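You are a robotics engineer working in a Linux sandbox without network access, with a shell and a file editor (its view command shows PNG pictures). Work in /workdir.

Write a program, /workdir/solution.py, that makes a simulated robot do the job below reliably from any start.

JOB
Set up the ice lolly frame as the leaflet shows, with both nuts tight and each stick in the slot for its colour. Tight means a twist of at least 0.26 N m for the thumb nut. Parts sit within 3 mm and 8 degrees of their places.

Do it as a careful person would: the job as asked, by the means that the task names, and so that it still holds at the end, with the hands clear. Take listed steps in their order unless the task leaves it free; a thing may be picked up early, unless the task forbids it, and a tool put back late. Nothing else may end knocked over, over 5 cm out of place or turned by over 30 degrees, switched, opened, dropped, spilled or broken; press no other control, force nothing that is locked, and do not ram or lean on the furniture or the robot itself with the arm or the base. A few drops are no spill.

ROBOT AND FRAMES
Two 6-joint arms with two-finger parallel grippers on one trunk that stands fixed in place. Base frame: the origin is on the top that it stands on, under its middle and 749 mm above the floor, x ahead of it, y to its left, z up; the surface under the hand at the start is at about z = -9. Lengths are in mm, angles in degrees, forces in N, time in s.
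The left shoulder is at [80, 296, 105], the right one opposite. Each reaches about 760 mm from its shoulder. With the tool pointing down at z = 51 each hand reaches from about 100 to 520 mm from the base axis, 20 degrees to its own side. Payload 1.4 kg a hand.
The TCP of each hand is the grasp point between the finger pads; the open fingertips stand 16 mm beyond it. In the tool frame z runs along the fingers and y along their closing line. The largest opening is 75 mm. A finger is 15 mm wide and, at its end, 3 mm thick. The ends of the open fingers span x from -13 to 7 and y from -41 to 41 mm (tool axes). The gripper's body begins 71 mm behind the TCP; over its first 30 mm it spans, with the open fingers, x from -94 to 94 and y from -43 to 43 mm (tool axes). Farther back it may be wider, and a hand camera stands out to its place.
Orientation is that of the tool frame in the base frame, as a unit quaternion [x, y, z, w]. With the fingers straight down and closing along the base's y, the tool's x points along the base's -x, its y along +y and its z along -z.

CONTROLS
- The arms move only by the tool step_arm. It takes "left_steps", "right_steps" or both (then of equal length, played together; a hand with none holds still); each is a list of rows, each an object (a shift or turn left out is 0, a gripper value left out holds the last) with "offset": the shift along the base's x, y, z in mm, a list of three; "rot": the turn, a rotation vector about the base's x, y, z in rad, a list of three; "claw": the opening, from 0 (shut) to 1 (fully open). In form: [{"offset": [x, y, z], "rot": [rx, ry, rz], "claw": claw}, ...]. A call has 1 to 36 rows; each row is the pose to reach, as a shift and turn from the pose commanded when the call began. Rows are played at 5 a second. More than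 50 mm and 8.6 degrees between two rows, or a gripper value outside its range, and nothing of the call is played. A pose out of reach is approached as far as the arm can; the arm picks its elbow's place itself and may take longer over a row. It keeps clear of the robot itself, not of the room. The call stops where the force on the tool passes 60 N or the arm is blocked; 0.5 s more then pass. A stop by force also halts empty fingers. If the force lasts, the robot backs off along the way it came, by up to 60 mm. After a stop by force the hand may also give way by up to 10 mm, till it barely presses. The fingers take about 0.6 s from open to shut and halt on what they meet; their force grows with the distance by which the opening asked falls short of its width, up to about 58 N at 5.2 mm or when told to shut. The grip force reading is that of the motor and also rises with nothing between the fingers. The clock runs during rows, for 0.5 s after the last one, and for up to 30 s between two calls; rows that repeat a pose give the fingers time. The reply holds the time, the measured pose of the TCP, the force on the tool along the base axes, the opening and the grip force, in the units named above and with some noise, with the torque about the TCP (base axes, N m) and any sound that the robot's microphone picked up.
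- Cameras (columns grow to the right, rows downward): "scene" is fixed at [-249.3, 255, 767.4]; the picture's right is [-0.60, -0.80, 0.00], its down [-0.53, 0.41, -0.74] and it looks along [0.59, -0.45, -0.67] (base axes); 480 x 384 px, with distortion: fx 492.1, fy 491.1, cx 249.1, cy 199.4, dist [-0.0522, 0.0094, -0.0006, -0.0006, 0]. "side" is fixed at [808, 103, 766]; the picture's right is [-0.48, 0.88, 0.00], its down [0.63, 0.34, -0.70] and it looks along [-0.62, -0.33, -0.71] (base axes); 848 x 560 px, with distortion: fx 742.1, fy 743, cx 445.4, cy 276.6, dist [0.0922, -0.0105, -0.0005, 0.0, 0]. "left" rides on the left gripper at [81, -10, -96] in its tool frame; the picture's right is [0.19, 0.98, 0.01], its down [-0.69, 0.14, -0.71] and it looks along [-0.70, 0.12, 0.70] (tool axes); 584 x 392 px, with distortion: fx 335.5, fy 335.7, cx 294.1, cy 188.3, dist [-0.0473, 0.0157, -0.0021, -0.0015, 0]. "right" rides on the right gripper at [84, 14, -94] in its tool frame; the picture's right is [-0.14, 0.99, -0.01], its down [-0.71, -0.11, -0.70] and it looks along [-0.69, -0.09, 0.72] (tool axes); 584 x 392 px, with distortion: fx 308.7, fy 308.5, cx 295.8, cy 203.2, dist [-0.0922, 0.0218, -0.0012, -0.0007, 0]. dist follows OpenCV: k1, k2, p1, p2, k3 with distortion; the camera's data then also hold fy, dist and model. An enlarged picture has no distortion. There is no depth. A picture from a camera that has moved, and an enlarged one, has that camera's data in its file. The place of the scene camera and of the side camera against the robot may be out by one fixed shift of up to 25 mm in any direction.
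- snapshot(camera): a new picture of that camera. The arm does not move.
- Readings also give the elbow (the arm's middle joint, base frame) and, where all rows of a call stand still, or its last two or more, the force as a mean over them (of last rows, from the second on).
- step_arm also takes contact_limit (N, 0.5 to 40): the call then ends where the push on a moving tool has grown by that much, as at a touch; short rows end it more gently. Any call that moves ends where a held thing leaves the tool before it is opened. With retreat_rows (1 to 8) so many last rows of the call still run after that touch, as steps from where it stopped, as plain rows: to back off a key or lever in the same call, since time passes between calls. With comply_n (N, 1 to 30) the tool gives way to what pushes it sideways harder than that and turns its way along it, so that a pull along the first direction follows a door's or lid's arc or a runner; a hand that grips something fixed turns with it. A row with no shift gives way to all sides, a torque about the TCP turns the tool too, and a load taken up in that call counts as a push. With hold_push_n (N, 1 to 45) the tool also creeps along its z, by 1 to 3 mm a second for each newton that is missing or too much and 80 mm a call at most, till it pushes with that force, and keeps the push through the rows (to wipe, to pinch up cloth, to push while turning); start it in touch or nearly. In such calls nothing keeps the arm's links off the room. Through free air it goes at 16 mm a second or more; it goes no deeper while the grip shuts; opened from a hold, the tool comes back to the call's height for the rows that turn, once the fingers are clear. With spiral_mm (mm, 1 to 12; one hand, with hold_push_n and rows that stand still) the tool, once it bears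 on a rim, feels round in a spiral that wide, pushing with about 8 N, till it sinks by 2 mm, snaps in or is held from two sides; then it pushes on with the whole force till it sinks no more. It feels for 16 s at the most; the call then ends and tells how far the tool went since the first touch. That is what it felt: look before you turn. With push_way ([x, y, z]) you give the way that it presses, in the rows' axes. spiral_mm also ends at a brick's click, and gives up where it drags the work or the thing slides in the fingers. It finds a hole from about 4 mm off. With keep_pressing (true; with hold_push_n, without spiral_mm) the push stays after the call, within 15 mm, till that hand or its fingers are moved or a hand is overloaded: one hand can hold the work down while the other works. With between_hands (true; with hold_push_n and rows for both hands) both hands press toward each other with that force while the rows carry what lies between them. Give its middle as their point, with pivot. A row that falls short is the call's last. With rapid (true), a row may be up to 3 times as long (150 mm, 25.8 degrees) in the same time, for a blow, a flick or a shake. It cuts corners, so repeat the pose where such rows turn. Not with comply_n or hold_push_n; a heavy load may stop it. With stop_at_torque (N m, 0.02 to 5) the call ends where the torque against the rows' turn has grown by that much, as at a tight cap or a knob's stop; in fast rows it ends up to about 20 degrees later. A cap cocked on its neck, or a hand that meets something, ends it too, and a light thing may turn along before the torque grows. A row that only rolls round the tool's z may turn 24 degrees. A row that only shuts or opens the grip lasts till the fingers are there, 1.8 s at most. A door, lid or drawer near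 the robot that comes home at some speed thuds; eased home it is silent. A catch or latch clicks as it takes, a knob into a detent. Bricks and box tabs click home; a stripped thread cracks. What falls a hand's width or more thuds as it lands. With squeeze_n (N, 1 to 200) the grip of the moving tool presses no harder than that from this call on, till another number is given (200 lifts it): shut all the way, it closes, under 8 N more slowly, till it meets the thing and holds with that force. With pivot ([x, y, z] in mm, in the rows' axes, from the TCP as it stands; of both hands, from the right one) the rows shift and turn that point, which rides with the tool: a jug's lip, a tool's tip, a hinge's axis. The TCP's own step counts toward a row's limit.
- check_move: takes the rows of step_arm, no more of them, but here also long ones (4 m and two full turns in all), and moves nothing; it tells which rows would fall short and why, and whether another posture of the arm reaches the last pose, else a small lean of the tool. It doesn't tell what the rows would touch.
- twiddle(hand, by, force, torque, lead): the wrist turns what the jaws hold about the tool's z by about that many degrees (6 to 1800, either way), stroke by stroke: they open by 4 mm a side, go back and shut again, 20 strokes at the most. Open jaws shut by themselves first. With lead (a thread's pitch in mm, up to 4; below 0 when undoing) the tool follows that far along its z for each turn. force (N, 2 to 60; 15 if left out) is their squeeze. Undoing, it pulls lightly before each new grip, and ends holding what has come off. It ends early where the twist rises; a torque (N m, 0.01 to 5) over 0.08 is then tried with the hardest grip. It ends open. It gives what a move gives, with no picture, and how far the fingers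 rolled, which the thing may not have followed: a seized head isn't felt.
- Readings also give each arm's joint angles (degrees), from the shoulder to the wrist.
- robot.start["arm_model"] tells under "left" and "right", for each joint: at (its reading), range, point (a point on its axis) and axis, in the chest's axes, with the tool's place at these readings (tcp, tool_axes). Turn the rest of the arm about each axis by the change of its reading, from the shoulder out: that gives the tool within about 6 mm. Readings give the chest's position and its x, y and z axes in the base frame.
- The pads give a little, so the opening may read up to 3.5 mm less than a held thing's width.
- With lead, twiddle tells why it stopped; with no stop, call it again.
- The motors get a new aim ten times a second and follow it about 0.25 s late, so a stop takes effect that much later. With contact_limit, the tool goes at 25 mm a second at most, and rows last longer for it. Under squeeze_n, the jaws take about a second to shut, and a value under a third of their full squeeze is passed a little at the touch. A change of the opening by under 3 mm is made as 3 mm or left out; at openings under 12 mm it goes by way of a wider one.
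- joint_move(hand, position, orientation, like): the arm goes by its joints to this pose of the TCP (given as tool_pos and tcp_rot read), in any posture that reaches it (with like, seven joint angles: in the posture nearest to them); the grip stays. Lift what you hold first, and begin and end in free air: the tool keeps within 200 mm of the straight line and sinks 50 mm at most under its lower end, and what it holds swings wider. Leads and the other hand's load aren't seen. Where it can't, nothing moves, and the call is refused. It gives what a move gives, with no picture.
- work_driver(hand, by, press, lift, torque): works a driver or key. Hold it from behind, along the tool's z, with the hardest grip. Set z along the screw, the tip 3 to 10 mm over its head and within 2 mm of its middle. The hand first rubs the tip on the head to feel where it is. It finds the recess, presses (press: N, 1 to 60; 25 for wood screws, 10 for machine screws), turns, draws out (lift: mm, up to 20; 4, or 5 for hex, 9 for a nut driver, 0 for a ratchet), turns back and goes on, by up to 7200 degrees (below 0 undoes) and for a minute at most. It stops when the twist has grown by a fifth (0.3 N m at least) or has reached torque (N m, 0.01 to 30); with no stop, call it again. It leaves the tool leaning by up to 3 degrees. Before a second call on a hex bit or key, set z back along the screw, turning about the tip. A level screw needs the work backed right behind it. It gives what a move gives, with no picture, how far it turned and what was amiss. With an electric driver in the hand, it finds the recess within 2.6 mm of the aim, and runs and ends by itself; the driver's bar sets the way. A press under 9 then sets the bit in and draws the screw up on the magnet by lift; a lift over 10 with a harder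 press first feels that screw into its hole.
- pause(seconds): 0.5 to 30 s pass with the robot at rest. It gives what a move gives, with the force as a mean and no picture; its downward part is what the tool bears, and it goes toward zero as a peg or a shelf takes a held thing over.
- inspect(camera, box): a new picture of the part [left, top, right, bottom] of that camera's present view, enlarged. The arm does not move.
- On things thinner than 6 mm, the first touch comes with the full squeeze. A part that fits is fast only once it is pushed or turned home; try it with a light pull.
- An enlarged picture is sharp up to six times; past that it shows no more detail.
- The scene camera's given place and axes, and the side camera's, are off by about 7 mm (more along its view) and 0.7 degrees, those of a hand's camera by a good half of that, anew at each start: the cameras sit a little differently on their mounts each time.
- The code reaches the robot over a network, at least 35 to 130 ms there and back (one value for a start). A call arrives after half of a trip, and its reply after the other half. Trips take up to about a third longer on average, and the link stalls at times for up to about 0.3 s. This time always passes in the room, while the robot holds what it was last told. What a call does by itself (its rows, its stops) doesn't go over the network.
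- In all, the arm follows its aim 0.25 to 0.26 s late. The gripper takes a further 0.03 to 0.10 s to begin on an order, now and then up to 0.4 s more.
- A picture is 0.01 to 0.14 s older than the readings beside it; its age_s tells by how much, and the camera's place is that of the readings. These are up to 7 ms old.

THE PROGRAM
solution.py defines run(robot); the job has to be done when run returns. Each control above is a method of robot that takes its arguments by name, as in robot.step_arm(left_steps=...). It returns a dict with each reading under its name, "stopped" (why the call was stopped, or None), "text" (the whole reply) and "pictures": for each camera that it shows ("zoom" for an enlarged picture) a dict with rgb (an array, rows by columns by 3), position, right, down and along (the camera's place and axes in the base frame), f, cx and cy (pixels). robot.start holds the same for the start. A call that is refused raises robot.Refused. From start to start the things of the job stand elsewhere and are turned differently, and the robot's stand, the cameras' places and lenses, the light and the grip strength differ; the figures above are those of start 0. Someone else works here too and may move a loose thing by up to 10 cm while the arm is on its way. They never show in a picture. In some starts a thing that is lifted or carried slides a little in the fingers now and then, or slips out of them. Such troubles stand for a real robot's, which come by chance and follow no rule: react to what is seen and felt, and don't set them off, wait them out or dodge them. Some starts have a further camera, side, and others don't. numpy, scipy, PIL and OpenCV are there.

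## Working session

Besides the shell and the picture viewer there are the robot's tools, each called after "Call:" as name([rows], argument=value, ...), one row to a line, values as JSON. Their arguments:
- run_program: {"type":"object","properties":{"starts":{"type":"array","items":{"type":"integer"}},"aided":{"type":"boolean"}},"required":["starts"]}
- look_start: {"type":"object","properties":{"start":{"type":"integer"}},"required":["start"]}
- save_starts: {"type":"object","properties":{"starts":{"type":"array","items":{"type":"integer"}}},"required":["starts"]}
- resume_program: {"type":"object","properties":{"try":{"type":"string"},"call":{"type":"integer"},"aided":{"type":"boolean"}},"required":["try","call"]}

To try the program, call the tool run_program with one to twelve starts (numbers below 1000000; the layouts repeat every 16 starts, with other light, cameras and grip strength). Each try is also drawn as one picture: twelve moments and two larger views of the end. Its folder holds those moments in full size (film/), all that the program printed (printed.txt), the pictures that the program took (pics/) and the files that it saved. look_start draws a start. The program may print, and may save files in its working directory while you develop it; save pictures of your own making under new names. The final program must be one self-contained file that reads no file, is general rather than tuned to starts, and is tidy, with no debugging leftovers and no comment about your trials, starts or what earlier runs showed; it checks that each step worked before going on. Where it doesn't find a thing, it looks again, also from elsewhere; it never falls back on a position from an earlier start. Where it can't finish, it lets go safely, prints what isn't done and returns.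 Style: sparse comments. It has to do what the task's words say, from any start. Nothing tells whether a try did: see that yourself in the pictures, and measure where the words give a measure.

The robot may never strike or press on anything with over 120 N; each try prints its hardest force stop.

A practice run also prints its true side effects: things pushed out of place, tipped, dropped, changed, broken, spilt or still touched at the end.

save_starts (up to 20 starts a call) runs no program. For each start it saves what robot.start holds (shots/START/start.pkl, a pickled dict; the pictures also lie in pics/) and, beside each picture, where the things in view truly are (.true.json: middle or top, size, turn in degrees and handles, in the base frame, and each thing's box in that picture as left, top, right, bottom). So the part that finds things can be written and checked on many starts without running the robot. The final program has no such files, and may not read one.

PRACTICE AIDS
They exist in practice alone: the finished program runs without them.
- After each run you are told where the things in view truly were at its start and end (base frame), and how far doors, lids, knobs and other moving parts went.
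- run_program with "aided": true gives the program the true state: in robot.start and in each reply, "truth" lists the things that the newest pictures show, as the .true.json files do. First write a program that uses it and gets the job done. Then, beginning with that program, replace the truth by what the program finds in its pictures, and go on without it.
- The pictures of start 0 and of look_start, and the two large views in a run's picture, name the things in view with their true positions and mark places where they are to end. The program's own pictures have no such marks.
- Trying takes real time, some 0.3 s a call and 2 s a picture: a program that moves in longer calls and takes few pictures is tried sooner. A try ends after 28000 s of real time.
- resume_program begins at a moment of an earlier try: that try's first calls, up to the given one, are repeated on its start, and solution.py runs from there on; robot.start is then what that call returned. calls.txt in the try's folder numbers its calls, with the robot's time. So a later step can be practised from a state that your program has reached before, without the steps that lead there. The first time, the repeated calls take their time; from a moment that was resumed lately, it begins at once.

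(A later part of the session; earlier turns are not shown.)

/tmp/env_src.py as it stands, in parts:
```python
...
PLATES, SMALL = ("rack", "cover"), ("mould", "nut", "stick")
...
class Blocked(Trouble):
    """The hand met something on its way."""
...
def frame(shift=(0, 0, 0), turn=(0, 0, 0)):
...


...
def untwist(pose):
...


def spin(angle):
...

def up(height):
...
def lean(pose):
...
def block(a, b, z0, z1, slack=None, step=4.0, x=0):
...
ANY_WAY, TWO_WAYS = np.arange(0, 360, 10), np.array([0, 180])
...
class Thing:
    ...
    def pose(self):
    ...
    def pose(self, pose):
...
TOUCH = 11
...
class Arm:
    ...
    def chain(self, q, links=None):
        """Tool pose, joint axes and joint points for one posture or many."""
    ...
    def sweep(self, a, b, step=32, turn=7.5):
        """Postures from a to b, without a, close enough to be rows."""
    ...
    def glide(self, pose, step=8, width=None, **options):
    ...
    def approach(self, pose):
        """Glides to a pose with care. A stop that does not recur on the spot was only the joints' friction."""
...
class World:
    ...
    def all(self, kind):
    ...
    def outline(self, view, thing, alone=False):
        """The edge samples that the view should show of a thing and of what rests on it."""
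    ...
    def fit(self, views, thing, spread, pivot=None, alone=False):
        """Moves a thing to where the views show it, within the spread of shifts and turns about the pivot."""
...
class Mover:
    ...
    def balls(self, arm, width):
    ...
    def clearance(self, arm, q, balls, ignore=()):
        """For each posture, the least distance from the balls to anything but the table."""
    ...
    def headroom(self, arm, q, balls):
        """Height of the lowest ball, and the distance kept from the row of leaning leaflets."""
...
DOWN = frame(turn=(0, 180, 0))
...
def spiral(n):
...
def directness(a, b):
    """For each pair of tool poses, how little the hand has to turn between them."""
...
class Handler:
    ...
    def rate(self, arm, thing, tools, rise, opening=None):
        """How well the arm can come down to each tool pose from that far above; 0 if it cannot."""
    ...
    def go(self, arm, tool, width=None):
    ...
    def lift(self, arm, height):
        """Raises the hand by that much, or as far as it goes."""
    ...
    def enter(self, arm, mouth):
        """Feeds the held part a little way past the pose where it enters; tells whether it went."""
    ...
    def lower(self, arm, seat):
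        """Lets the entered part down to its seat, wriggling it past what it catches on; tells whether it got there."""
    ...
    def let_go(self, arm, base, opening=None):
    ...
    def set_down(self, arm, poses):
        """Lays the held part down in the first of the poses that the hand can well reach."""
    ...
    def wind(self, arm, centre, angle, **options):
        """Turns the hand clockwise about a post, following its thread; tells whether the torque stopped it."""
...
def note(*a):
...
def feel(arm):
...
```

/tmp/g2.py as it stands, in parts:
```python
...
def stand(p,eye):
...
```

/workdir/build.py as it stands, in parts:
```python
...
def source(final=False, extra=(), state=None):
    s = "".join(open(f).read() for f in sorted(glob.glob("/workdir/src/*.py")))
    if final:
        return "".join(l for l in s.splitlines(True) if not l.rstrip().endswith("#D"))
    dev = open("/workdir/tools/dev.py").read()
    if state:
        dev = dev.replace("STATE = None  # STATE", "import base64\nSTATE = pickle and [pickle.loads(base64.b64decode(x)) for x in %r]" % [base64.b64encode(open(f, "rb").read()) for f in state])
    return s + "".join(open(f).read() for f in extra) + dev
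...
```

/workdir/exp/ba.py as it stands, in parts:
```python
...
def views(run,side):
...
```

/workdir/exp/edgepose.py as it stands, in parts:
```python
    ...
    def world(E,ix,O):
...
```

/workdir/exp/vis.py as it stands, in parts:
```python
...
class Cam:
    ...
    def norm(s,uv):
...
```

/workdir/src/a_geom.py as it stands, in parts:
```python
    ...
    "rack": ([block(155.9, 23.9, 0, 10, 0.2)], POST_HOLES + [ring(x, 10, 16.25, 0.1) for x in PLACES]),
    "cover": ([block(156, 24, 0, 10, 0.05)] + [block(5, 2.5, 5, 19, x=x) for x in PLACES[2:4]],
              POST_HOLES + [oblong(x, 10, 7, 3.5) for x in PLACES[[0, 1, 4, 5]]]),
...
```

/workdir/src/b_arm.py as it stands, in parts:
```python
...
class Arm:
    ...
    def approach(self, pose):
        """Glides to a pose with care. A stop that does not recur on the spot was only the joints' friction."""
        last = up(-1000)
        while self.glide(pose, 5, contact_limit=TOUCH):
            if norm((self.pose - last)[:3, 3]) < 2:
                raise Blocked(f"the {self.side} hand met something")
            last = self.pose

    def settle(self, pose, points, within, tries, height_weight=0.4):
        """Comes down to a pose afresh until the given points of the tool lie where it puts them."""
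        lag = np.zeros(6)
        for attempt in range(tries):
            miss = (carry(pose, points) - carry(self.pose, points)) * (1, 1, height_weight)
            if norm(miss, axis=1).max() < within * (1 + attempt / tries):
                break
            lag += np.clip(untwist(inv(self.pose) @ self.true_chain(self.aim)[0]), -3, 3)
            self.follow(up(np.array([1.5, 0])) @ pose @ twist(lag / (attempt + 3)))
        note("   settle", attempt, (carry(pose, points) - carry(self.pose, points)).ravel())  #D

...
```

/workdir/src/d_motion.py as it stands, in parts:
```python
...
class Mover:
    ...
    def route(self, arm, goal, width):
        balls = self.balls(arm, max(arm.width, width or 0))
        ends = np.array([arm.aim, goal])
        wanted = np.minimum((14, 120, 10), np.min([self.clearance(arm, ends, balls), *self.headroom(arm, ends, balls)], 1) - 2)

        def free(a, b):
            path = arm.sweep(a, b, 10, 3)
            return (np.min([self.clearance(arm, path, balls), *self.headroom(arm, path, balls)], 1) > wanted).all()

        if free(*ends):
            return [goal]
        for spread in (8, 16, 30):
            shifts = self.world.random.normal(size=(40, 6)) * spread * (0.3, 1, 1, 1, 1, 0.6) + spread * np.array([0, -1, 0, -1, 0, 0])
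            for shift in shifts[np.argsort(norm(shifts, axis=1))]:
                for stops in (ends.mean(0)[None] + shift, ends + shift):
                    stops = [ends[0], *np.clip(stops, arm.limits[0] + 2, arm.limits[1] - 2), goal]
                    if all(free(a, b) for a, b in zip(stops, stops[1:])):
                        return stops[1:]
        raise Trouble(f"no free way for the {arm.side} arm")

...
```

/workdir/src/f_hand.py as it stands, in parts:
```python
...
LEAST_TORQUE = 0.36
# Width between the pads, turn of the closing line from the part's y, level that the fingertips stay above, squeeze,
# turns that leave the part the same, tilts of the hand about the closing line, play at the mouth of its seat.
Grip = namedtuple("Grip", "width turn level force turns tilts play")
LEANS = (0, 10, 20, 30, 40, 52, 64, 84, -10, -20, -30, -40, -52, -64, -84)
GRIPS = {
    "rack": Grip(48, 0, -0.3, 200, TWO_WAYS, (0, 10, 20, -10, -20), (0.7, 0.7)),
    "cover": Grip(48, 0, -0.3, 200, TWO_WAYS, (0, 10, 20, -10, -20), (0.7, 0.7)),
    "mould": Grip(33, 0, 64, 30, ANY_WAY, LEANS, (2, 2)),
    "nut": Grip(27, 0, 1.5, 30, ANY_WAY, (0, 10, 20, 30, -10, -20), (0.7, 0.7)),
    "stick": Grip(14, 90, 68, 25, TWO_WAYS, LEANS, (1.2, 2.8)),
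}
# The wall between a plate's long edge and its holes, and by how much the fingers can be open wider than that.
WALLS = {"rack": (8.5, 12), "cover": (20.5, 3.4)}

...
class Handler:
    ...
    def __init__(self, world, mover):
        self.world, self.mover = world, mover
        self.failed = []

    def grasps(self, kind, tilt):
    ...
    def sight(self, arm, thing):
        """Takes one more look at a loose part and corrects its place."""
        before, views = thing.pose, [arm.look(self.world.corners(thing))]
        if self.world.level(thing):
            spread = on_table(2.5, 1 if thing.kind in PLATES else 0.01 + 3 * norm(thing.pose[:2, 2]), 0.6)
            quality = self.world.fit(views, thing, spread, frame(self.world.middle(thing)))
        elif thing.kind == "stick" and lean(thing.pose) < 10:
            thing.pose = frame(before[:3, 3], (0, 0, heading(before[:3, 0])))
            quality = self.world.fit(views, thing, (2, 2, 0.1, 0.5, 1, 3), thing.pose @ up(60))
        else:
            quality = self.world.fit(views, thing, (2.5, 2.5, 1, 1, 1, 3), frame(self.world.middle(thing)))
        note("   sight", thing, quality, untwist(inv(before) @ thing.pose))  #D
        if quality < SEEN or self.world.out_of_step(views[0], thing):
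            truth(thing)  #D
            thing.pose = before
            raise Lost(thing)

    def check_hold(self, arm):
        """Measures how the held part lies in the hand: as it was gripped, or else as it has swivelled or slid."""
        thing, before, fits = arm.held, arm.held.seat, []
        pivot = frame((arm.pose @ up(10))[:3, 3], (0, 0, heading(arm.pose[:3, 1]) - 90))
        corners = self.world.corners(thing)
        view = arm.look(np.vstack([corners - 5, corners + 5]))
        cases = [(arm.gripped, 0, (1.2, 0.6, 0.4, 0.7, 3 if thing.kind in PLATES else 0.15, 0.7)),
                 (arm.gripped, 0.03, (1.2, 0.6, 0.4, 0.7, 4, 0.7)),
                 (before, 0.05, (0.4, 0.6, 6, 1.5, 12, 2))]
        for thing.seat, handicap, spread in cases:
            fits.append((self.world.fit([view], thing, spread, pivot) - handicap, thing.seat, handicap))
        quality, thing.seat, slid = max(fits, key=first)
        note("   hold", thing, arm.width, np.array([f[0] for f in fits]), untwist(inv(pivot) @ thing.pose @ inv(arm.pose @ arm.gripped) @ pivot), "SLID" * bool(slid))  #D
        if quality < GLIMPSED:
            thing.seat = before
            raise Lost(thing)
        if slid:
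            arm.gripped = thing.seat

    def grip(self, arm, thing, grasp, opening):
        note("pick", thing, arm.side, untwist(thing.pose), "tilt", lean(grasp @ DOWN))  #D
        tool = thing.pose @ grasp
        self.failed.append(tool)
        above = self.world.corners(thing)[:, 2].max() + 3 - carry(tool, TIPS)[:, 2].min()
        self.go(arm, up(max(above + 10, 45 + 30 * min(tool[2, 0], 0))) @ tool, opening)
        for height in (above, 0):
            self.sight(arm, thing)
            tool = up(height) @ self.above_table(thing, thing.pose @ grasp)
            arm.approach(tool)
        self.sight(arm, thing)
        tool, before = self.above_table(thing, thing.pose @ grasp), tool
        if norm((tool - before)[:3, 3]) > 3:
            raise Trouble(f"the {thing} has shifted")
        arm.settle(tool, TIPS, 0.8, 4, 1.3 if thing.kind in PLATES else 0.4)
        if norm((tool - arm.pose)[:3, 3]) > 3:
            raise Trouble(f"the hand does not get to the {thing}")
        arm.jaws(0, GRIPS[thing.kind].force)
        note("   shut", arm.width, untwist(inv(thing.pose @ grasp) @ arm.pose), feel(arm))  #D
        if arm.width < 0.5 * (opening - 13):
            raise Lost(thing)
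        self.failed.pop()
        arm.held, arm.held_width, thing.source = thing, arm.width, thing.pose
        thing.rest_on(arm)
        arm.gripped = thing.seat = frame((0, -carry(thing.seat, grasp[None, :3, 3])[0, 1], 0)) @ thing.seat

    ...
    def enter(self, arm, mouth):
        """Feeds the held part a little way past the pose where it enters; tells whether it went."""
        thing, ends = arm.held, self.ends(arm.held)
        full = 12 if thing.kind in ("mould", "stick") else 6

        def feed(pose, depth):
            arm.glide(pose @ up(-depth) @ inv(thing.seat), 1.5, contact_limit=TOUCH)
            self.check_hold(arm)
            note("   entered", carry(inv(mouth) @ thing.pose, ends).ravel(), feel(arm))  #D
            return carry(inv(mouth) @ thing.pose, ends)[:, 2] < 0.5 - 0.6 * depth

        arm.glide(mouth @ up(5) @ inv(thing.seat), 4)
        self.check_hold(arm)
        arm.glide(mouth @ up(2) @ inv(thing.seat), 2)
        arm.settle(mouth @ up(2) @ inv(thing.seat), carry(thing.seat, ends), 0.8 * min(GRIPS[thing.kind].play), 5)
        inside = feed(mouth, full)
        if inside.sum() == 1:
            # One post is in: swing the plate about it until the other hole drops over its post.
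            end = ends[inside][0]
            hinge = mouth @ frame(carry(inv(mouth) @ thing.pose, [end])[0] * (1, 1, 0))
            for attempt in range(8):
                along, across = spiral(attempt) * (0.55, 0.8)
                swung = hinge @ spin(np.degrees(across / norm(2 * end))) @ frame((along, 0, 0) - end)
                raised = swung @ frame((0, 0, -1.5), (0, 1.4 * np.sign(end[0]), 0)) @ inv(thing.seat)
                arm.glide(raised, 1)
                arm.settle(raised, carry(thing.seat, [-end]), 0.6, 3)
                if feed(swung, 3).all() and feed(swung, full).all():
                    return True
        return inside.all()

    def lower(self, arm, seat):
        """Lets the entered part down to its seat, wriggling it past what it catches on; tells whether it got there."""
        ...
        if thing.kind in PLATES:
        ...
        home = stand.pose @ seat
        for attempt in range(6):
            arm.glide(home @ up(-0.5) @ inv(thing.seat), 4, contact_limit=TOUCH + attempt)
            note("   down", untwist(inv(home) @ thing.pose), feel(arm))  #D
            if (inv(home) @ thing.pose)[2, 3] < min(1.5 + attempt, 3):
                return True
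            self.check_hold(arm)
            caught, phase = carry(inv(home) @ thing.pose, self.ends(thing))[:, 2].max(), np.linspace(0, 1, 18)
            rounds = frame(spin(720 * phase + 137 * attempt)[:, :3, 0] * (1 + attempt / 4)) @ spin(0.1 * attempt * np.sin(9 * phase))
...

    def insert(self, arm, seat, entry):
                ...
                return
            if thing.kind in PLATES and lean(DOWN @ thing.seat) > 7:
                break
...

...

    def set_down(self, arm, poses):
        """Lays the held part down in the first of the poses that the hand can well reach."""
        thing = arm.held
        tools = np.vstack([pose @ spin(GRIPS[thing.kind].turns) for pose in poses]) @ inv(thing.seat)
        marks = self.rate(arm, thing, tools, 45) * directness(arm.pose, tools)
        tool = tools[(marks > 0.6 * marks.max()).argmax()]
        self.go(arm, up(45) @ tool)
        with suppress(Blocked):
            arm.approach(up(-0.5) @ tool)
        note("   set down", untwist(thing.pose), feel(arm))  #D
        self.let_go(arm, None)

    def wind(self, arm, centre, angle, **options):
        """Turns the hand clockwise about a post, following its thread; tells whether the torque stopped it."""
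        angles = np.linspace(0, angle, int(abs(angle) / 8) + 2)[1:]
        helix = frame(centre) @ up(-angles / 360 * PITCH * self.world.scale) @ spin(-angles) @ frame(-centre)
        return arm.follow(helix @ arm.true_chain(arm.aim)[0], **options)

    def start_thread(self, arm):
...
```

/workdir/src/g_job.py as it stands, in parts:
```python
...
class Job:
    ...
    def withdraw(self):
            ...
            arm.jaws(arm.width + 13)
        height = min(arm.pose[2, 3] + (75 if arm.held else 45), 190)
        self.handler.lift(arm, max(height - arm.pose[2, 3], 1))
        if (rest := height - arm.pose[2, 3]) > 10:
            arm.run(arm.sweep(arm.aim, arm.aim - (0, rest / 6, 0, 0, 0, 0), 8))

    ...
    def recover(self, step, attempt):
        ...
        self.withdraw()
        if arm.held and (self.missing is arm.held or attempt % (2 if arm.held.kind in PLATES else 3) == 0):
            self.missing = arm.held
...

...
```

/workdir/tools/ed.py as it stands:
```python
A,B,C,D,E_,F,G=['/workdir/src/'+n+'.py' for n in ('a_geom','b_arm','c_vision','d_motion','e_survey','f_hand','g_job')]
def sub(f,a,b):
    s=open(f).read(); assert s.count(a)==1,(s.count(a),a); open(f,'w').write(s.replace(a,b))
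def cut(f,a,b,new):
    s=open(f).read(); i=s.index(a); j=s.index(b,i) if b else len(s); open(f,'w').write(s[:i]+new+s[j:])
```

```bash
cd /workdir; export OMP_NUM_THREADS=1; cat > /tmp/e4.py <<'EOF'
import sys; sys.path.append('/workdir/tools')
from ed import *
cut(B,"        last = up(-1000)\n        while self.glide(pose, 5","    def settle",'''        stops = []
        while self.glide(pose, 5, contact_limit=TOUCH + 2.5 * min(len(stops), 3)):
            stops.append(self.pose[:3, 3])
            if len(stops) > 2 and norm(stops[-1] - stops[-3]) < 3:
                raise Blocked(f"the {self.side} hand met something")

''')
cut(D,"        wanted = np.minimum((14, 120, 10)","        if free(*ends):",'''        gaps, places = self.clearance(arm, ends, balls), arm.chain(ends)[0][:, :3, 3]
        wanted = np.minimum((14, 120, 10), np.min([gaps, *self.headroom(arm, ends, balls)], 1) - 2)

        def free(a, b):
            path = arm.sweep(a, b, 10, 3)
            away = norm(arm.chain(path)[0][:, None, :3, 3] - places, axis=-1)
            margins = np.array([self.clearance(arm, path, balls), *self.headroom(arm, path, balls)])
            return (margins.min(1) > wanted).all() and (margins[0] > (gaps - 3 + away / 4).min(1).clip(max=4)).all()

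''')
cut(G,"        height = min(arm.pose[2, 3] + (75","        if (rest :=",'''        lowest = self.mover.headroom(arm, arm.q, self.mover.balls(arm, arm.width))[0]
        height = arm.pose[2, 3] + np.clip(170 - lowest, 1, 75 if arm.held else 45)
        self.handler.lift(arm, height - arm.pose[2, 3])
''')
sub(G,"attempt % (2 if arm.held.kind in PLATES else 3) == 0","attempt % GRIPS[arm.held.kind].rounds == 0")
cut(F,"# Width between the pads","# The wall between",'''# Width between the pads, turn of the closing line from the part's y, level that the fingertips stay above, squeeze,
# turns that leave the part the same, tilts of the hand about the closing line, play at the mouth of its seat,
# rounds of trying that seat before the part is gripped anew.
Grip = namedtuple("Grip", "width turn level force turns tilts play rounds")
LEANS = (0, 10, 20, 30, 40, 52, 64, 84, -10, -20, -30, -40, -52, -64, -84)
GRIPS = {
    "rack": Grip(48, 0, -0.3, 200, TWO_WAYS, (0, 10, 20, -10, -20), (0.7, 0.7), 2),
    "cover": Grip(48, 0, -0.3, 200, TWO_WAYS, (0, 10, 20, -10, -20), (0.7, 0.7), 2),
    "mould": Grip(33, 0, 64, 30, ANY_WAY, LEANS, (2, 2), 3),
    "nut": Grip(27, 0, 1.5, 30, ANY_WAY, (0, 10, 20, 30, -10, -20), (0.7, 0.7), 3),
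    "stick": Grip(14, 90, 68, 25, TWO_WAYS, LEANS, (1, 3.2), 4),
}
''')
sub(F,"        self.failed = []\n","        self.failed, self.misses = [], 0\n")
sub(F,'''            quality = self.world.fit(views, thing, (2, 2, 0.1, 0.5, 1, 3), thing.pose @ up(60))
''','''            if len(self.world.outline(views[0], thing)) < 40:
                return
            quality = self.world.fit(views, thing, (1.5, 1.5, 0.6, 0.5, 0.5, 2), thing.pose @ up(60))
''')
cut(F,"        cases = [(arm.gripped, 0,","        for thing.seat, handicap",'''        # A stick's swivel hardly shows unless its tip is in view.
        blind = thing.kind == "stick" and (norm(self.world.outline(view, thing)[:, :3] - thing.pose[:3, 3], axis=1) < 4).sum() < 6
        cases = [(arm.gripped, 0, (1.2, 0.6, 0.4, 0.7, 3 if thing.kind in PLATES else 0.15, 0.7)),
                 (arm.gripped, 0.03 + 0.06 * blind, (1.2, 0.6, 0.4, 0.7, 4, 0.7)),
                 (before, 0.05 + 0.06 * blind, (0.4, 0.6, 6, 1.5, 12, 2))]
''')
sub(F,"        self.failed.pop()\n","        self.failed.pop()\n        self.misses = 0\n")
sub(F,"        arm.glide(mouth @ up(5) @ inv(thing.seat), 4)",'        arm.glide(mouth @ up(10 if thing.kind == "stick" else 5) @ inv(thing.seat), 4)')
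cut(F,'''        for attempt in range(6):
            guess = seat''',"            if thing.kind in PLATES and lean(DOWN",'''        for attempt in range(6):
            self.misses += attempt > 0
            guess = seat @ frame((*spiral(attempt and self.misses) * GRIPS[thing.kind].play, 0))
            note("  attempt", attempt)  #D
            if self.enter(arm, stand.pose @ guess @ up(entry)) and self.lower(arm, seat if thing.kind == "stick" else guess):
                return
''')
cut(F,"    def set_down(","    def wind(",'''    def set_down(self, arm, poses):
        """Lays the held part down in the first of the poses that the hand can well reach and get down to."""
        thing = arm.held
        tools = np.vstack([pose @ spin(GRIPS[thing.kind].turns) for pose in poses]) @ inv(thing.seat)
        marks = self.rate(arm, thing, tools, 45) * directness(arm.pose, tools)
        for tries_left in (2, 1, 0):
            tool = tools[(marks > 0.6 * marks.max()).argmax()]
            self.go(arm, up(45) @ tool)
            with suppress(Blocked):
                arm.approach(up(-0.5) @ tool)
            note("   set down", untwist(thing.pose), feel(arm))  #D
            marks *= norm((tools - tool)[:, :3, 3], axis=1) > 30
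            if (short := (arm.pose - tool)[2, 3]) < 12 or not (tries_left and marks.any()):
                break
            self.lift(arm, max(45 - short, 1))
        self.let_go(arm, None)

''')
sub(A,"block(5, 2.5, 5, 19, x=x)","block(5, 2.5, 5, 18, x=x)")
EOF
python3 /tmp/e4.py; python3 tools/lint.py; ls runs/036_start129 runs/036_start127 | grep state_ | tr '\n' ' '; python3 build.py runs/036_start129/state_540.pkl runs/036_start127/state_579.pkl runs/027_start103/state_569.pkl
```

```text
never used []
unknown attrs []
1949 lines; long: [970, 1393, 1580, 1588, 1810]
state_125.pkl state_148.pkl state_172.pkl state_194.pkl state_218.pkl state_246.pkl state_272.pkl state_298.pkl state_386.pkl state_460.pkl state_48.pkl state_520.pkl state_554.pkl state_579.pkl state_633.pkl state_656.pkl state_679.pkl state_748.pkl state_77.pkl state_99.pkl state_120.pkl state_142.pkl state_164.pkl state_186.pkl state_213.pkl state_239.pkl state_263.pkl state_287.pkl state_363.pkl state_440.pkl state_48.pkl state_505.pkl state_540.pkl state_564.pkl state_588.pkl state_75.pkl state_867.pkl state_98.pkl 
```

Call:
resume_program(try="036_start129", call=540, aided=true)

```text
start 129: the program ran to its end; ended at 1132 s after 147 calls; force stops 0; side effects: none; picture: runs/037_start129/film.png
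truly, at the start (base frame, mm): mould stand middle [336.0, -172.0, 51.0], turned -87.0 degrees; mould rack middle [199.0, -177.0, 0.0], turned -99.0 degrees; slotted cover middle [438.0, -169.0, 0.0], turned -88.0 degrees; lolly mould middle [181.0, 10.0, 33.0], turned -83.0 degrees; red stick middle [253.0, -411.0, 50.0], turned -85.0 degrees; lolly mould middle [100.0, 53.0, 33.0], turned -74.0 degrees; green stick middle [319.0, -406.0, 50.0], turned -85.0 degrees; lolly mould middle [264.0, 21.0, 33.0], turned -97.0 degrees; yellow stick middle [384.0, -400.0, 50.0], turned -85.0 degrees; lolly mould middle [180.0, 79.0, 33.0], turned -94.0 degrees; yellow stick middle [417.0, -398.0, 50.0], turned -85.0 degrees; lolly mould middle [341.0, 31.0, 33.0], turned -77.0 degrees; green stick middle [351.0, -403.0, 50.0], turned -85.0 degrees; lolly mould middle [423.0, 36.0, 33.0], turned -58.0 degrees; red stick middle [286.0, -409.0, 50.0], turned -85.0 degrees; thumb nut middle [108.0, -467.0, 3.0], turned -92.0 degrees
truly, at the end (base frame, mm): mould stand middle [335.0, -173.0, 51.0], turned -87.0 degrees; mould rack middle [334.0, -173.0, 62.0], turned -87.0 degrees; slotted cover middle [335.0, -173.0, 88.0], turned -87.0 degrees; lolly mould middle [339.0, -274.0, 46.0], turned -92.0 degrees; red stick middle [330.0, -71.0, 81.0], turned -87.0 degrees; lolly mould middle [333.0, -153.0, 46.0], turned -80.0 degrees; green stick middle [332.0, -112.0, 81.0], turned -87.0 degrees; lolly mould middle [337.0, -234.0, 46.0], turned -101.0 degrees; yellow stick middle [336.0, -193.0, 81.0], turned -87.0 degrees; lolly mould middle [335.0, -193.0, 46.0], turned -99.0 degrees; yellow stick middle [334.0, -152.0, 81.0], turned -87.0 degrees; lolly mould middle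 [331.0, -113.0, 46.0], turned -79.0 degrees; green stick middle [337.0, -234.0, 81.0], turned -87.0 degrees; lolly mould middle [329.0, -72.0, 46.0], turned -48.0 degrees; red stick middle [339.0, -274.0, 81.0], turned -87.0 degrees; thumb nut middle [328.0, -34.0, 101.0], turned 146.0 degrees
The frame is set up.
```

```bash
cd /workdir; python3 tools/sticks.py 037; python3 build.py
```

```text
129:  | t30 a1 s0 q.96 y0 T0/0 | t20 a1 s2 q.93 y0 T0/0 | t20 a1 s1 q.96 y1 T0/0 | t20 a1 s0 q.95 y0 T0/0 | t20 a1 s0 q.92 y0 T0/0 | t20 a1 s0 q.95 y0 T0/0
```

Call:
run_program(starts=[103,127,135,136,137,138,139,140,141,143], aided=true)

```text
start 103: the program ran to its end; ended at 1276 s after 728 calls; force stops 0; side effects: none; picture: runs/038_start103/film.png
truly, at the start (base frame, mm): mould stand middle [356.0, -208.0, 54.0], turned -87.0 degrees; mould rack middle [223.0, -219.0, -1.0], turned -89.0 degrees; slotted cover middle [448.0, -129.0, -1.0], turned -84.0 degrees; lolly mould middle [217.0, 0.0, 34.0], turned -80.0 degrees; red stick middle [260.0, -430.0, 53.0], turned -84.0 degrees; lolly mould middle [292.0, 138.0, 34.0], turned -103.0 degrees; green stick middle [332.0, -422.0, 53.0], turned -84.0 degrees; lolly mould middle [296.0, 6.0, 34.0], turned -90.0 degrees; yellow stick middle [404.0, -414.0, 53.0], turned -84.0 degrees; lolly mould middle [271.0, 64.0, 34.0], turned -81.0 degrees; yellow stick middle [440.0, -411.0, 53.0], turned -84.0 degrees; lolly mould middle [360.0, 4.0, 34.0], turned -80.0 degrees; green stick middle [368.0, -418.0, 53.0], turned -84.0 degrees; lolly mould middle [332.0, 74.0, 34.0], turned -98.0 degrees; red stick middle [296.0, -426.0, 53.0], turned -84.0 degrees; thumb nut middle [270.0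, -540.0, 2.0], turned -84.0 degrees
truly, at the end (base frame, mm): mould stand middle [356.0, -208.0, 54.0], turned -87.0 degrees; mould rack middle [356.0, -207.0, 67.0], turned -87.0 degrees; slotted cover middle [357.0, -207.0, 95.0], turned -87.0 degrees; lolly mould middle [361.0, -319.0, 49.0], turned -82.0 degrees; red stick middle [351.0, -97.0, 88.0], turned -87.0 degrees; lolly mould middle [350.0, -97.0, 49.0], turned -109.0 degrees; green stick middle [353.0, -141.0, 88.0], turned -87.0 degrees; lolly mould middle [359.0, -275.0, 49.0], turned -88.0 degrees; yellow stick middle [357.0, -230.0, 88.0], turned -87.0 degrees; lolly mould middle [357.0, -230.0, 49.0], turned -62.0 degrees; yellow stick middle [355.0, -185.0, 88.0], turned -87.0 degrees; lolly mould middle [354.0, -186.0, 49.0], turned -87.0 degrees; green stick middle [360.0, -275.0, 88.0], turned -87.0 degrees; lolly mould middle [353.0, -142.0, 49.0], turned -100.0 degrees; red stick middle [362.0, -319.0, 88.0], turned -87.0 degrees; thumb nut middle [348.0, -56.0, 109.0], turned 46.0 degrees
The frame is set up.

start 127: the program ran to its end; ended at 1149 s after 693 calls; force stops 0; side effects: none; picture: runs/038_start127/film.png
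truly, at the start (base frame, mm): mould stand middle [321.0, 146.0, 54.0], turned -97.0 degrees; mould rack middle [201.0, 157.0, -2.0], turned -99.0 degrees; slotted cover middle [425.0, 136.0, -2.0], turned -97.0 degrees; lolly mould middle [230.0, 366.0, 34.0], turned -80.0 degrees; green stick middle [269.0, -65.0, 52.0], turned -96.0 degrees; lolly mould middle [189.0, 463.0, 34.0], turned -101.0 degrees; yellow stick middle [342.0, -73.0, 52.0], turned -96.0 degrees; lolly mould middle [291.0, 357.0, 34.0], turned -95.0 degrees; red stick middle [197.0, -57.0, 52.0], turned -96.0 degrees; lolly mould middle [322.0, 458.0, 34.0], turned -92.0 degrees; red stick middle [233.0, -61.0, 52.0], turned -96.0 degrees; lolly mould middle [430.0, 346.0, 34.0], turned -110.0 degrees; yellow stick middle [378.0, -77.0, 52.0], turned -96.0 degrees; lolly mould middle [367.0, 384.0, 34.0], turned -97.0 degrees; green stick middle [306.0, -69.0, 52.0], turned -96.0 degrees; thumb nut middle [148.0, -116.0, 1.0], turned -101.0 degrees
truly, at the end (base frame, mm): mould stand middle [320.0, 147.0, 54.0], turned -97.0 degrees; mould rack middle [320.0, 146.0, 66.0], turned -97.0 degrees; slotted cover middle [320.0, 147.0, 95.0], turned -97.0 degrees; lolly mould middle [308.0, 34.0, 49.0], turned -106.0 degrees; green stick middle [333.0, 259.0, 88.0], turned -97.0 degrees; lolly mould middle [328.0, 212.0, 49.0], turned -92.0 degrees; yellow stick middle [328.0, 215.0, 88.0], turned -97.0 degrees; lolly mould middle [313.0, 78.0, 49.0], turned -111.0 degrees; red stick middle [323.0, 170.0, 88.0], turned -97.0 degrees; lolly mould middle [323.0, 167.0, 49.0], turned -109.0 degrees; red stick middle [317.0, 126.0, 88.0], turned -97.0 degrees; lolly mould middle [333.0, 257.0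, 49.0], turned -118.0 degrees; yellow stick middle [313.0, 81.0, 88.0], turned -97.0 degrees; lolly mould middle [318.0, 122.0, 49.0], turned -107.0 degrees; green stick middle [306.0, 37.0, 88.0], turned -97.0 degrees; thumb nut middle [302.0, -5.0, 109.0], turned -140.0 degrees
The frame is set up.

start 135: the program ran to its end; ended at 1283 s after 721 calls; force stops 0; side effects: none; picture: runs/038_start135/film.png
truly, at the start (base frame, mm): mould stand middle [356.0, -208.0, 54.0], turned -87.0 degrees; mould rack middle [223.0, -219.0, -1.0], turned -89.0 degrees; slotted cover middle [448.0, -129.0, -1.0], turned -84.0 degrees; lolly mould middle [217.0, 0.0, 34.0], turned -80.0 degrees; red stick middle [260.0, -430.0, 53.0], turned -84.0 degrees; lolly mould middle [292.0, 138.0, 34.0], turned -103.0 degrees; green stick middle [332.0, -422.0, 53.0], turned -84.0 degrees; lolly mould middle [296.0, 6.0, 34.0], turned -90.0 degrees; yellow stick middle [404.0, -414.0, 53.0], turned -84.0 degrees; lolly mould middle [271.0, 64.0, 34.0], turned -81.0 degrees; yellow stick middle [440.0, -411.0, 53.0], turned -84.0 degrees; lolly mould middle [360.0, 4.0, 34.0], turned -80.0 degrees; green stick middle [368.0, -418.0, 53.0], turned -84.0 degrees; lolly mould middle [332.0, 74.0, 34.0], turned -98.0 degrees; red stick middle [296.0, -426.0, 53.0], turned -84.0 degrees; thumb nut middle [270.0, -540.0, 2.0], turned -84.0 degrees
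truly, at the end (base frame, mm): mould stand middle [354.0, -208.0, 54.0], turned -87.0 degrees; mould rack middle [354.0, -209.0, 67.0], turned -87.0 degrees; slotted cover middle [354.0, -208.0, 95.0], turned -88.0 degrees; lolly mould middle [359.0, -320.0, 49.0], turned -73.0 degrees; red stick middle [349.0, -98.0, 88.0], turned -88.0 degrees; lolly mould middle [349.0, -98.0, 49.0], turned -110.0 degrees; green stick middle [351.0, -142.0, 88.0], turned -87.0 degrees; lolly mould middle [357.0, -276.0, 49.0], turned -92.0 degrees; yellow stick middle [355.0, -231.0, 88.0], turned -87.0 degrees; lolly mould middle [355.0, -230.0, 49.0], turned -66.0 degrees; yellow stick middle [353.0, -186.0, 88.0], turned -88.0 degrees; lolly mould middle [354.0, -187.0, 49.0], turned -94.0 degrees; green stick middle [357.0, -276.0, 88.0], turned -87.0 degrees; lolly mould middle [351.0, -142.0, 49.0], turned -93.0 degrees; red stick middle [358.0, -320.0, 88.0], turned -88.0 degrees; thumb nut middle [347.0, -57.0, 109.0], turned 45.0 degrees
The frame is set up.

start 136: the program ran to its end; ended at 1351 s after 799 calls; force stops 0; side effects: lolly nut1 was turned back after it was tightened; picture: runs/038_start136/film.png
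truly, at the start (base frame, mm): mould stand middle [318.0, -206.0, 49.0], turned -89.0 degrees; mould rack middle [205.0, -213.0, -4.0], turned -82.0 degrees; slotted cover middle [438.0, -159.0, -4.0], turned -85.0 degrees; lolly mould middle [202.0, -14.0, 30.0], turned -92.0 degrees; red stick middle [282.0, -431.0, 48.0], turned -81.0 degrees; lolly mould middle [103.0, -10.0, 30.0], turned -84.0 degrees; green stick middle [350.0, -420.0, 48.0], turned -81.0 degrees; lolly mould middle [272.0, 4.0, 30.0], turned -83.0 degrees; yellow stick middle [419.0, -410.0, 48.0], turned -81.0 degrees; lolly mould middle [206.0, 63.0, 30.0], turned -94.0 degrees; yellow stick middle [453.0, -405.0, 48.0], turned -81.0 degrees; lolly mould middle [348.0, -6.0, 30.0], turned -87.0 degrees; green stick middle [385.0, -415.0, 48.0], turned -81.0 degrees; lolly mould middle [291.0, 84.0, 30.0], turned -72.0 degrees; red stick middle [316.0, -426.0, 48.0], turned -81.0 degrees; thumb nut middle [244.0, -513.0, -1.0], turned -95.0 degrees
truly, at the end (base frame, mm): mould stand middle [318.0, -216.0, 49.0], turned -103.0 degrees; mould rack middle [318.0, -216.0, 61.0], turned -103.0 degrees; slotted cover middle [318.0, -216.0, 89.0], turned -103.0 degrees; lolly mould middle [293.0, -319.0, 44.0], turned -115.0 degrees; red stick middle [341.0, -112.0, 82.0], turned -103.0 degrees; lolly mould middle [303.0, -278.0, 44.0], turned -86.0 degrees; green stick middle [332.0, -154.0, 82.0], turned -103.0 degrees; lolly mould middle [323.0, -195.0, 44.0], turned -105.0 degrees; yellow stick middle [313.0, -237.0, 82.0], turned -103.0 degrees; lolly mould middle [312.0, -236.0, 44.0], turned -105.0 degrees; yellow stick middle [322.0, -195.0, 82.0], turned -104.0 degrees; lolly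 mould middle [333.0, -153.0, 44.0], turned -103.0 degrees; green stick middle [303.0, -278.0, 82.0], turned -103.0 degrees; lolly mould middle [342.0, -112.0, 44.0], turned -85.0 degrees; red stick middle [293.0, -320.0, 82.0], turned -103.0 degrees; thumb nut middle [351.0, -75.0, 102.0], turned 66.0 degrees
The frame is set up.

start 137: the program ran to its end; ended at 1143 s after 711 calls; force stops 0; side effects: none; picture: runs/038_start137/film.png
truly, at the start (base frame, mm): mould stand middle [335.0, -181.0, 48.0], turned -81.0 degrees; mould rack middle [244.0, -174.0, -2.0], turned -79.0 degrees; slotted cover middle [420.0, -159.0, -2.0], turned -82.0 degrees; lolly mould middle [204.0, 14.0, 30.0], turned -87.0 degrees; red stick middle [240.0, -389.0, 47.0], turned -90.0 degrees; lolly mould middle [111.0, -45.0, 30.0], turned -94.0 degrees; green stick middle [305.0, -389.0, 47.0], turned -90.0 degrees; lolly mould middle [292.0, 19.0, 30.0], turned -73.0 degrees; yellow stick middle [369.0, -390.0, 47.0], turned -90.0 degrees; lolly mould middle [246.0, 113.0, 30.0], turned -73.0 degrees; yellow stick middle [402.0, -390.0, 47.0], turned -90.0 degrees; lolly mould middle [414.0, 51.0, 30.0], turned -110.0 degrees; green stick middle [337.0, -389.0, 47.0], turned -90.0 degrees; lolly mould middle [311.0, 110.0, 30.0], turned -77.0 degrees; red stick middle [272.0, -389.0, 47.0], turned -90.0 degrees; thumb nut middle [160.0, -398.0, 1.0], turned -51.0 degrees
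truly, at the end (base frame, mm): mould stand middle [335.0, -181.0, 48.0], turned -81.0 degrees; mould rack middle [334.0, -180.0, 59.0], turned -81.0 degrees; slotted cover middle [335.0, -180.0, 85.0], turned -82.0 degrees; lolly mould middle [343.0, -239.0, 44.0], turned -85.0 degrees; red stick middle [320.0, -81.0, 78.0], turned -82.0 degrees; lolly mould middle [349.0, -278.0, 44.0], turned -96.0 degrees; green stick middle [327.0, -121.0, 78.0], turned -81.0 degrees; lolly mould middle [336.0, -200.0, 44.0], turned -88.0 degrees; yellow stick middle [338.0, -199.0, 78.0], turned -81.0 degrees; lolly mould middle [331.0, -160.0, 44.0], turned -74.0 degrees; yellow stick middle [332.0, -160.0, 78.0], turned -82.0 degrees; lolly mould middle [319.0, -82.0, 44.0], turned -108.0 degrees; green stick middle [343.0, -239.0, 78.0], turned -82.0 degrees; lolly mould middle [325.0, -121.0, 44.0], turned -79.0 degrees; red stick middle [349.0, -279.0, 78.0], turned -82.0 degrees; thumb nut middle [355.0, -315.0, 97.0], turned 38.0 degrees
The frame is set up.

start 138: the program ran to its end; ended at 1402 s after 769 calls; force stops 0; side effects: none; picture: runs/038_start138/film.png
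truly, at the start (base frame, mm): mould stand middle [331.0, -194.0, 57.0], turned -87.0 degrees; mould rack middle [229.0, -206.0, 3.0], turned -81.0 degrees; slotted cover middle [428.0, -185.0, 3.0], turned -85.0 degrees; lolly mould middle [217.0, 3.0, 37.0], turned -85.0 degrees; green stick middle [308.0, -417.0, 56.0], turned -89.0 degrees; lolly mould middle [130.0, 39.0, 37.0], turned -87.0 degrees; yellow stick middle [378.0, -416.0, 56.0], turned -89.0 degrees; lolly mould middle [285.0, 22.0, 37.0], turned -83.0 degrees; red stick middle [237.0, -419.0, 56.0], turned -89.0 degrees; lolly mould middle [401.0, 129.0, 37.0], turned -105.0 degrees; red stick middle [272.0, -418.0, 56.0], turned -89.0 degrees; lolly mould middle [412.0, 25.0, 37.0], turned -90.0 degrees; yellow stick middle [413.0, -415.0, 56.0], turned -89.0 degrees; lolly mould middle [246.0, 121.0, 37.0], turned -83.0 degrees; green stick middle [343.0, -416.0, 56.0], turned -89.0 degrees; thumb nut middle [239.0, -509.0, 6.0], turned -82.0 degrees
truly, at the end (base frame, mm): mould stand middle [330.0, -199.0, 57.0], turned -92.0 degrees; mould rack middle [330.0, -199.0, 69.0], turned -92.0 degrees; slotted cover middle [330.0, -199.0, 97.0], turned -92.0 degrees; lolly mould middle [325.0, -309.0, 52.0], turned -83.0 degrees; green stick middle [334.0, -91.0, 90.0], turned -92.0 degrees; lolly mould middle [327.0, -265.0, 52.0], turned -106.0 degrees; yellow stick middle [327.0, -265.0, 90.0], turned -92.0 degrees; lolly mould middle [329.0, -221.0, 52.0], turned -82.0 degrees; red stick middle [329.0, -220.0, 90.0], turned -92.0 degrees; lolly mould middle [334.0, -91.0, 52.0], turned -110.0 degrees; red stick middle [331.0, -177.0, 90.0], turned -92.0 degrees; lolly mould middle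 [331.0, -133.0, 52.0], turned -97.0 degrees; yellow stick middle [332.0, -134.0, 90.0], turned -92.0 degrees; lolly mould middle [329.0, -178.0, 52.0], turned -88.0 degrees; green stick middle [327.0, -307.0, 90.0], turned -93.0 degrees; thumb nut middle [335.0, -51.0, 110.0], turned 127.0 degrees
The frame is set up.

start 139: the program ran to its end; ended at 1239 s after 756 calls; force stops 0; side effects: none; picture: runs/038_start139/film.png
truly, at the start (base frame, mm): mould stand middle [329.0, -212.0, 44.0], turned -92.0 degrees; mould rack middle [188.0, -213.0, -5.0], turned -106.0 degrees; slotted cover middle [422.0, -223.0, -5.0], turned -92.0 degrees; lolly mould middle [82.0, -135.0, 26.0], turned -84.0 degrees; red stick middle [70.0, -438.0, 43.0], turned -93.0 degrees; lolly mould middle [163.0, 21.0, 26.0], turned -108.0 degrees; green stick middle [136.0, -442.0, 43.0], turned -93.0 degrees; lolly mould middle [267.0, -24.0, 26.0], turned -114.0 degrees; yellow stick middle [197.0, -446.0, 43.0], turned -93.0 degrees; lolly mould middle [296.0, 61.0, 26.0], turned -89.0 degrees; yellow stick middle [229.0, -447.0, 43.0], turned -93.0 degrees; lolly mould middle [351.0, -20.0, 26.0], turned -100.0 degrees; green stick middle [165.0, -444.0, 43.0], turned -93.0 degrees; lolly mould middle [415.0, -32.0, 26.0], turned -78.0 degrees; red stick middle [102.0, -440.0, 43.0], turned -93.0 degrees; thumb nut middle [165.0, -515.0, -2.0], turned -129.0 degrees
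truly, at the end (base frame, mm): mould stand middle [329.0, -212.0, 44.0], turned -92.0 degrees; mould rack middle [329.0, -212.0, 55.0], turned -92.0 degrees; slotted cover middle [330.0, -212.0, 80.0], turned -92.0 degrees; lolly mould middle [325.0, -310.0, 39.0], turned -87.0 degrees; red stick middle [326.0, -310.0, 73.0], turned -92.0 degrees; lolly mould middle [327.0, -271.0, 39.0], turned -113.0 degrees; green stick middle [328.0, -271.0, 73.0], turned -92.0 degrees; lolly mould middle [328.0, -231.0, 39.0], turned -112.0 degrees; yellow stick middle [329.0, -232.0, 73.0], turned -92.0 degrees; lolly mould middle [332.0, -153.0, 39.0], turned -87.0 degrees; yellow stick middle [331.0, -193.0, 73.0], turned -92.0 degrees; lolly mould middle [329.0, -193.0, 39.0], turned -107.0 degrees; green stick middle [331.0, -154.0, 73.0], turned -92.0 degrees; lolly mould middle [333.0, -114.0, 39.0], turned -76.0 degrees; red stick middle [333.0, -115.0, 73.0], turned -92.0 degrees; thumb nut middle [334.0, -79.0, 92.0], turned -146.0 degrees
The frame is set up.

start 140: the program ran to its end; ended at 1169 s after 696 calls; force stops 0; side effects: none; picture: runs/038_start140/film.png
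truly, at the start (base frame, mm): mould stand middle [289.0, -250.0, 60.0], turned -98.0 degrees; mould rack middle [204.0, -243.0, 4.0], turned -96.0 degrees; slotted cover middle [393.0, -261.0, 4.0], turned -96.0 degrees; lolly mould middle [156.0, -73.0, 40.0], turned -83.0 degrees; red stick middle [108.0, -449.0, 59.0], turned -98.0 degrees; lolly mould middle [126.0, 31.0, 40.0], turned -94.0 degrees; green stick middle [181.0, -460.0, 59.0], turned -98.0 degrees; lolly mould middle [258.0, -36.0, 40.0], turned -101.0 degrees; yellow stick middle [253.0, -470.0, 59.0], turned -98.0 degrees; lolly mould middle [192.0, 18.0, 40.0], turned -131.0 degrees; yellow stick middle [290.0, -476.0, 59.0], turned -98.0 degrees; green stick middle [217.0, -465.0, 59.0], turned -98.0 degrees; lolly mould middle [325.0, 76.0, 40.0], turned -124.0 degrees; red stick middle [145.0, -455.0, 59.0], turned -98.0 degrees; thumb nut middle [132.0, -547.0, 7.0], turned -127.0 degrees; thumb nut middle [227.0, -552.0, 7.0], turned -98.0 degrees
truly, at the end (base frame, mm): mould stand middle [289.0, -250.0, 60.0], turned -98.0 degrees; mould rack middle [290.0, -250.0, 73.0], turned -98.0 degrees; slotted cover middle [290.0, -250.0, 102.0], turned -98.0 degrees; lolly mould middle [275.0, -363.0, 55.0], turned -111.0 degrees; red stick middle [274.0, -361.0, 94.0], turned -98.0 degrees; lolly mould middle [294.0, -227.0, 55.0], turned -107.0 degrees; green stick middle [299.0, -182.0, 94.0], turned -98.0 degrees; lolly mould middle [281.0, -316.0, 55.0], turned -102.0 degrees; yellow stick middle [287.0, -272.0, 94.0], turned -98.0 degrees; lolly mould middle [287.0, -272.0, 55.0], turned -126.0 degrees; yellow stick middle [293.0, -228.0, 94.0], turned -98.0 degrees; lolly mould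 middle [299.0, -183.0, 55.0], turned -115.0 degrees; green stick middle [280.0, -317.0, 94.0], turned -98.0 degrees; lolly mould middle [306.0, -138.0, 55.0], turned -130.0 degrees; red stick middle [305.0, -138.0, 94.0], turned -98.0 degrees; thumb nut middle [311.0, -98.0, 116.0], turned -147.0 degrees
The frame is set up.

start 141: the program ran to its end; ended at 1247 s after 691 calls; force stops 0; side effects: none; picture: runs/038_start141/film.png
truly, at the start (base frame, mm): mould stand middle [290.0, -187.0, 54.0], turned -91.0 degrees; mould rack middle [195.0, -186.0, -1.0], turned -91.0 degrees; slotted cover middle [391.0, -186.0, -1.0], turned -92.0 degrees; lolly mould middle [68.0, -90.0, 34.0], turned -63.0 degrees; red stick middle [172.0, -398.0, 52.0], turned -95.0 degrees; lolly mould middle [110.0, -20.0, 34.0], turned -93.0 degrees; yellow stick middle [315.0, -410.0, 52.0], turned -95.0 degrees; lolly mould middle [388.0, 22.0, 34.0], turned -86.0 degrees; green stick middle [243.0, -404.0, 52.0], turned -95.0 degrees; lolly mould middle [231.0, 134.0, 34.0], turned -111.0 degrees; green stick middle [279.0, -407.0, 52.0], turned -95.0 degrees; lolly mould middle [297.0, 27.0, 34.0], turned -80.0 degrees; yellow stick middle [351.0, -414.0, 52.0], turned -95.0 degrees; lolly mould middle [215.0, 57.0, 34.0], turned -126.0 degrees; red stick middle [207.0, -401.0, 52.0], turned -95.0 degrees; thumb nut middle [148.0, -474.0, 2.0], turned -115.0 degrees
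truly, at the end (base frame, mm): mould stand middle [296.0, -189.0, 54.0], turned -92.0 degrees; mould rack middle [295.0, -188.0, 66.0], turned -92.0 degrees; slotted cover middle [296.0, -188.0, 95.0], turned -92.0 degrees; lolly mould middle [293.0, -255.0, 49.0], turned -53.0 degrees; red stick middle [299.0, -78.0, 87.0], turned -91.0 degrees; lolly mould middle [299.0, -78.0, 49.0], turned -129.0 degrees; yellow stick middle [294.0, -255.0, 87.0], turned -92.0 degrees; lolly mould middle [297.0, -166.0, 49.0], turned -92.0 degrees; green stick middle [296.0, -167.0, 87.0], turned -92.0 degrees; lolly mould middle [297.0, -122.0, 49.0], turned -108.0 degrees; green stick middle [296.0, -211.0, 87.0], turned -92.0 degrees; lolly mould middle [294.0, -211.0, 49.0], turned -91.0 degrees; yellow stick middle [298.0, -122.0, 87.0], turned -92.0 degrees; lolly mould middle [291.0, -300.0, 49.0], turned -130.0 degrees; red stick middle [292.0, -300.0, 87.0], turned -92.0 degrees; thumb nut middle [300.0, -38.0, 108.0], turned -84.0 degrees
The frame is set up.

start 143: the program ran to its end; ended at 1139 s after 710 calls; force stops 0; side effects: none; picture: runs/038_start143/film.png
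truly, at the start (base frame, mm): mould stand middle [321.0, 146.0, 54.0], turned -97.0 degrees; mould rack middle [201.0, 157.0, -2.0], turned -99.0 degrees; slotted cover middle [425.0, 136.0, -2.0], turned -97.0 degrees; lolly mould middle [230.0, 366.0, 34.0], turned -80.0 degrees; green stick middle [269.0, -65.0, 52.0], turned -96.0 degrees; lolly mould middle [189.0, 463.0, 34.0], turned -101.0 degrees; yellow stick middle [342.0, -73.0, 52.0], turned -96.0 degrees; lolly mould middle [291.0, 357.0, 34.0], turned -95.0 degrees; red stick middle [197.0, -57.0, 52.0], turned -96.0 degrees; lolly mould middle [322.0, 458.0, 34.0], turned -92.0 degrees; red stick middle [233.0, -61.0, 52.0], turned -96.0 degrees; lolly mould middle [430.0, 346.0, 34.0], turned -110.0 degrees; yellow stick middle [378.0, -77.0, 52.0], turned -96.0 degrees; lolly mould middle [367.0, 384.0, 34.0], turned -97.0 degrees; green stick middle [306.0, -69.0, 52.0], turned -96.0 degrees; thumb nut middle [148.0, -116.0, 1.0], turned -101.0 degrees
truly, at the end (base frame, mm): mould stand middle [320.0, 146.0, 54.0], turned -97.0 degrees; mould rack middle [320.0, 147.0, 66.0], turned -97.0 degrees; slotted cover middle [321.0, 147.0, 95.0], turned -97.0 degrees; lolly mould middle [307.0, 36.0, 49.0], turned -106.0 degrees; green stick middle [333.0, 258.0, 88.0], turned -97.0 degrees; lolly mould middle [328.0, 215.0, 49.0], turned -86.0 degrees; yellow stick middle [329.0, 214.0, 88.0], turned -96.0 degrees; lolly mould middle [312.0, 81.0, 49.0], turned -108.0 degrees; red stick middle [323.0, 170.0, 88.0], turned -97.0 degrees; lolly mould middle [322.0, 170.0, 49.0], turned -115.0 degrees; red stick middle [318.0, 126.0, 88.0], turned -97.0 degrees; lolly mould middle [333.0, 259.0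, 49.0], turned -119.0 degrees; yellow stick middle [312.0, 81.0, 88.0], turned -97.0 degrees; lolly mould middle [317.0, 125.0, 49.0], turned -109.0 degrees; green stick middle [307.0, 36.0, 88.0], turned -97.0 degrees; thumb nut middle [302.0, -6.0, 109.0], turned -124.0 degrees
The frame is set up.
```

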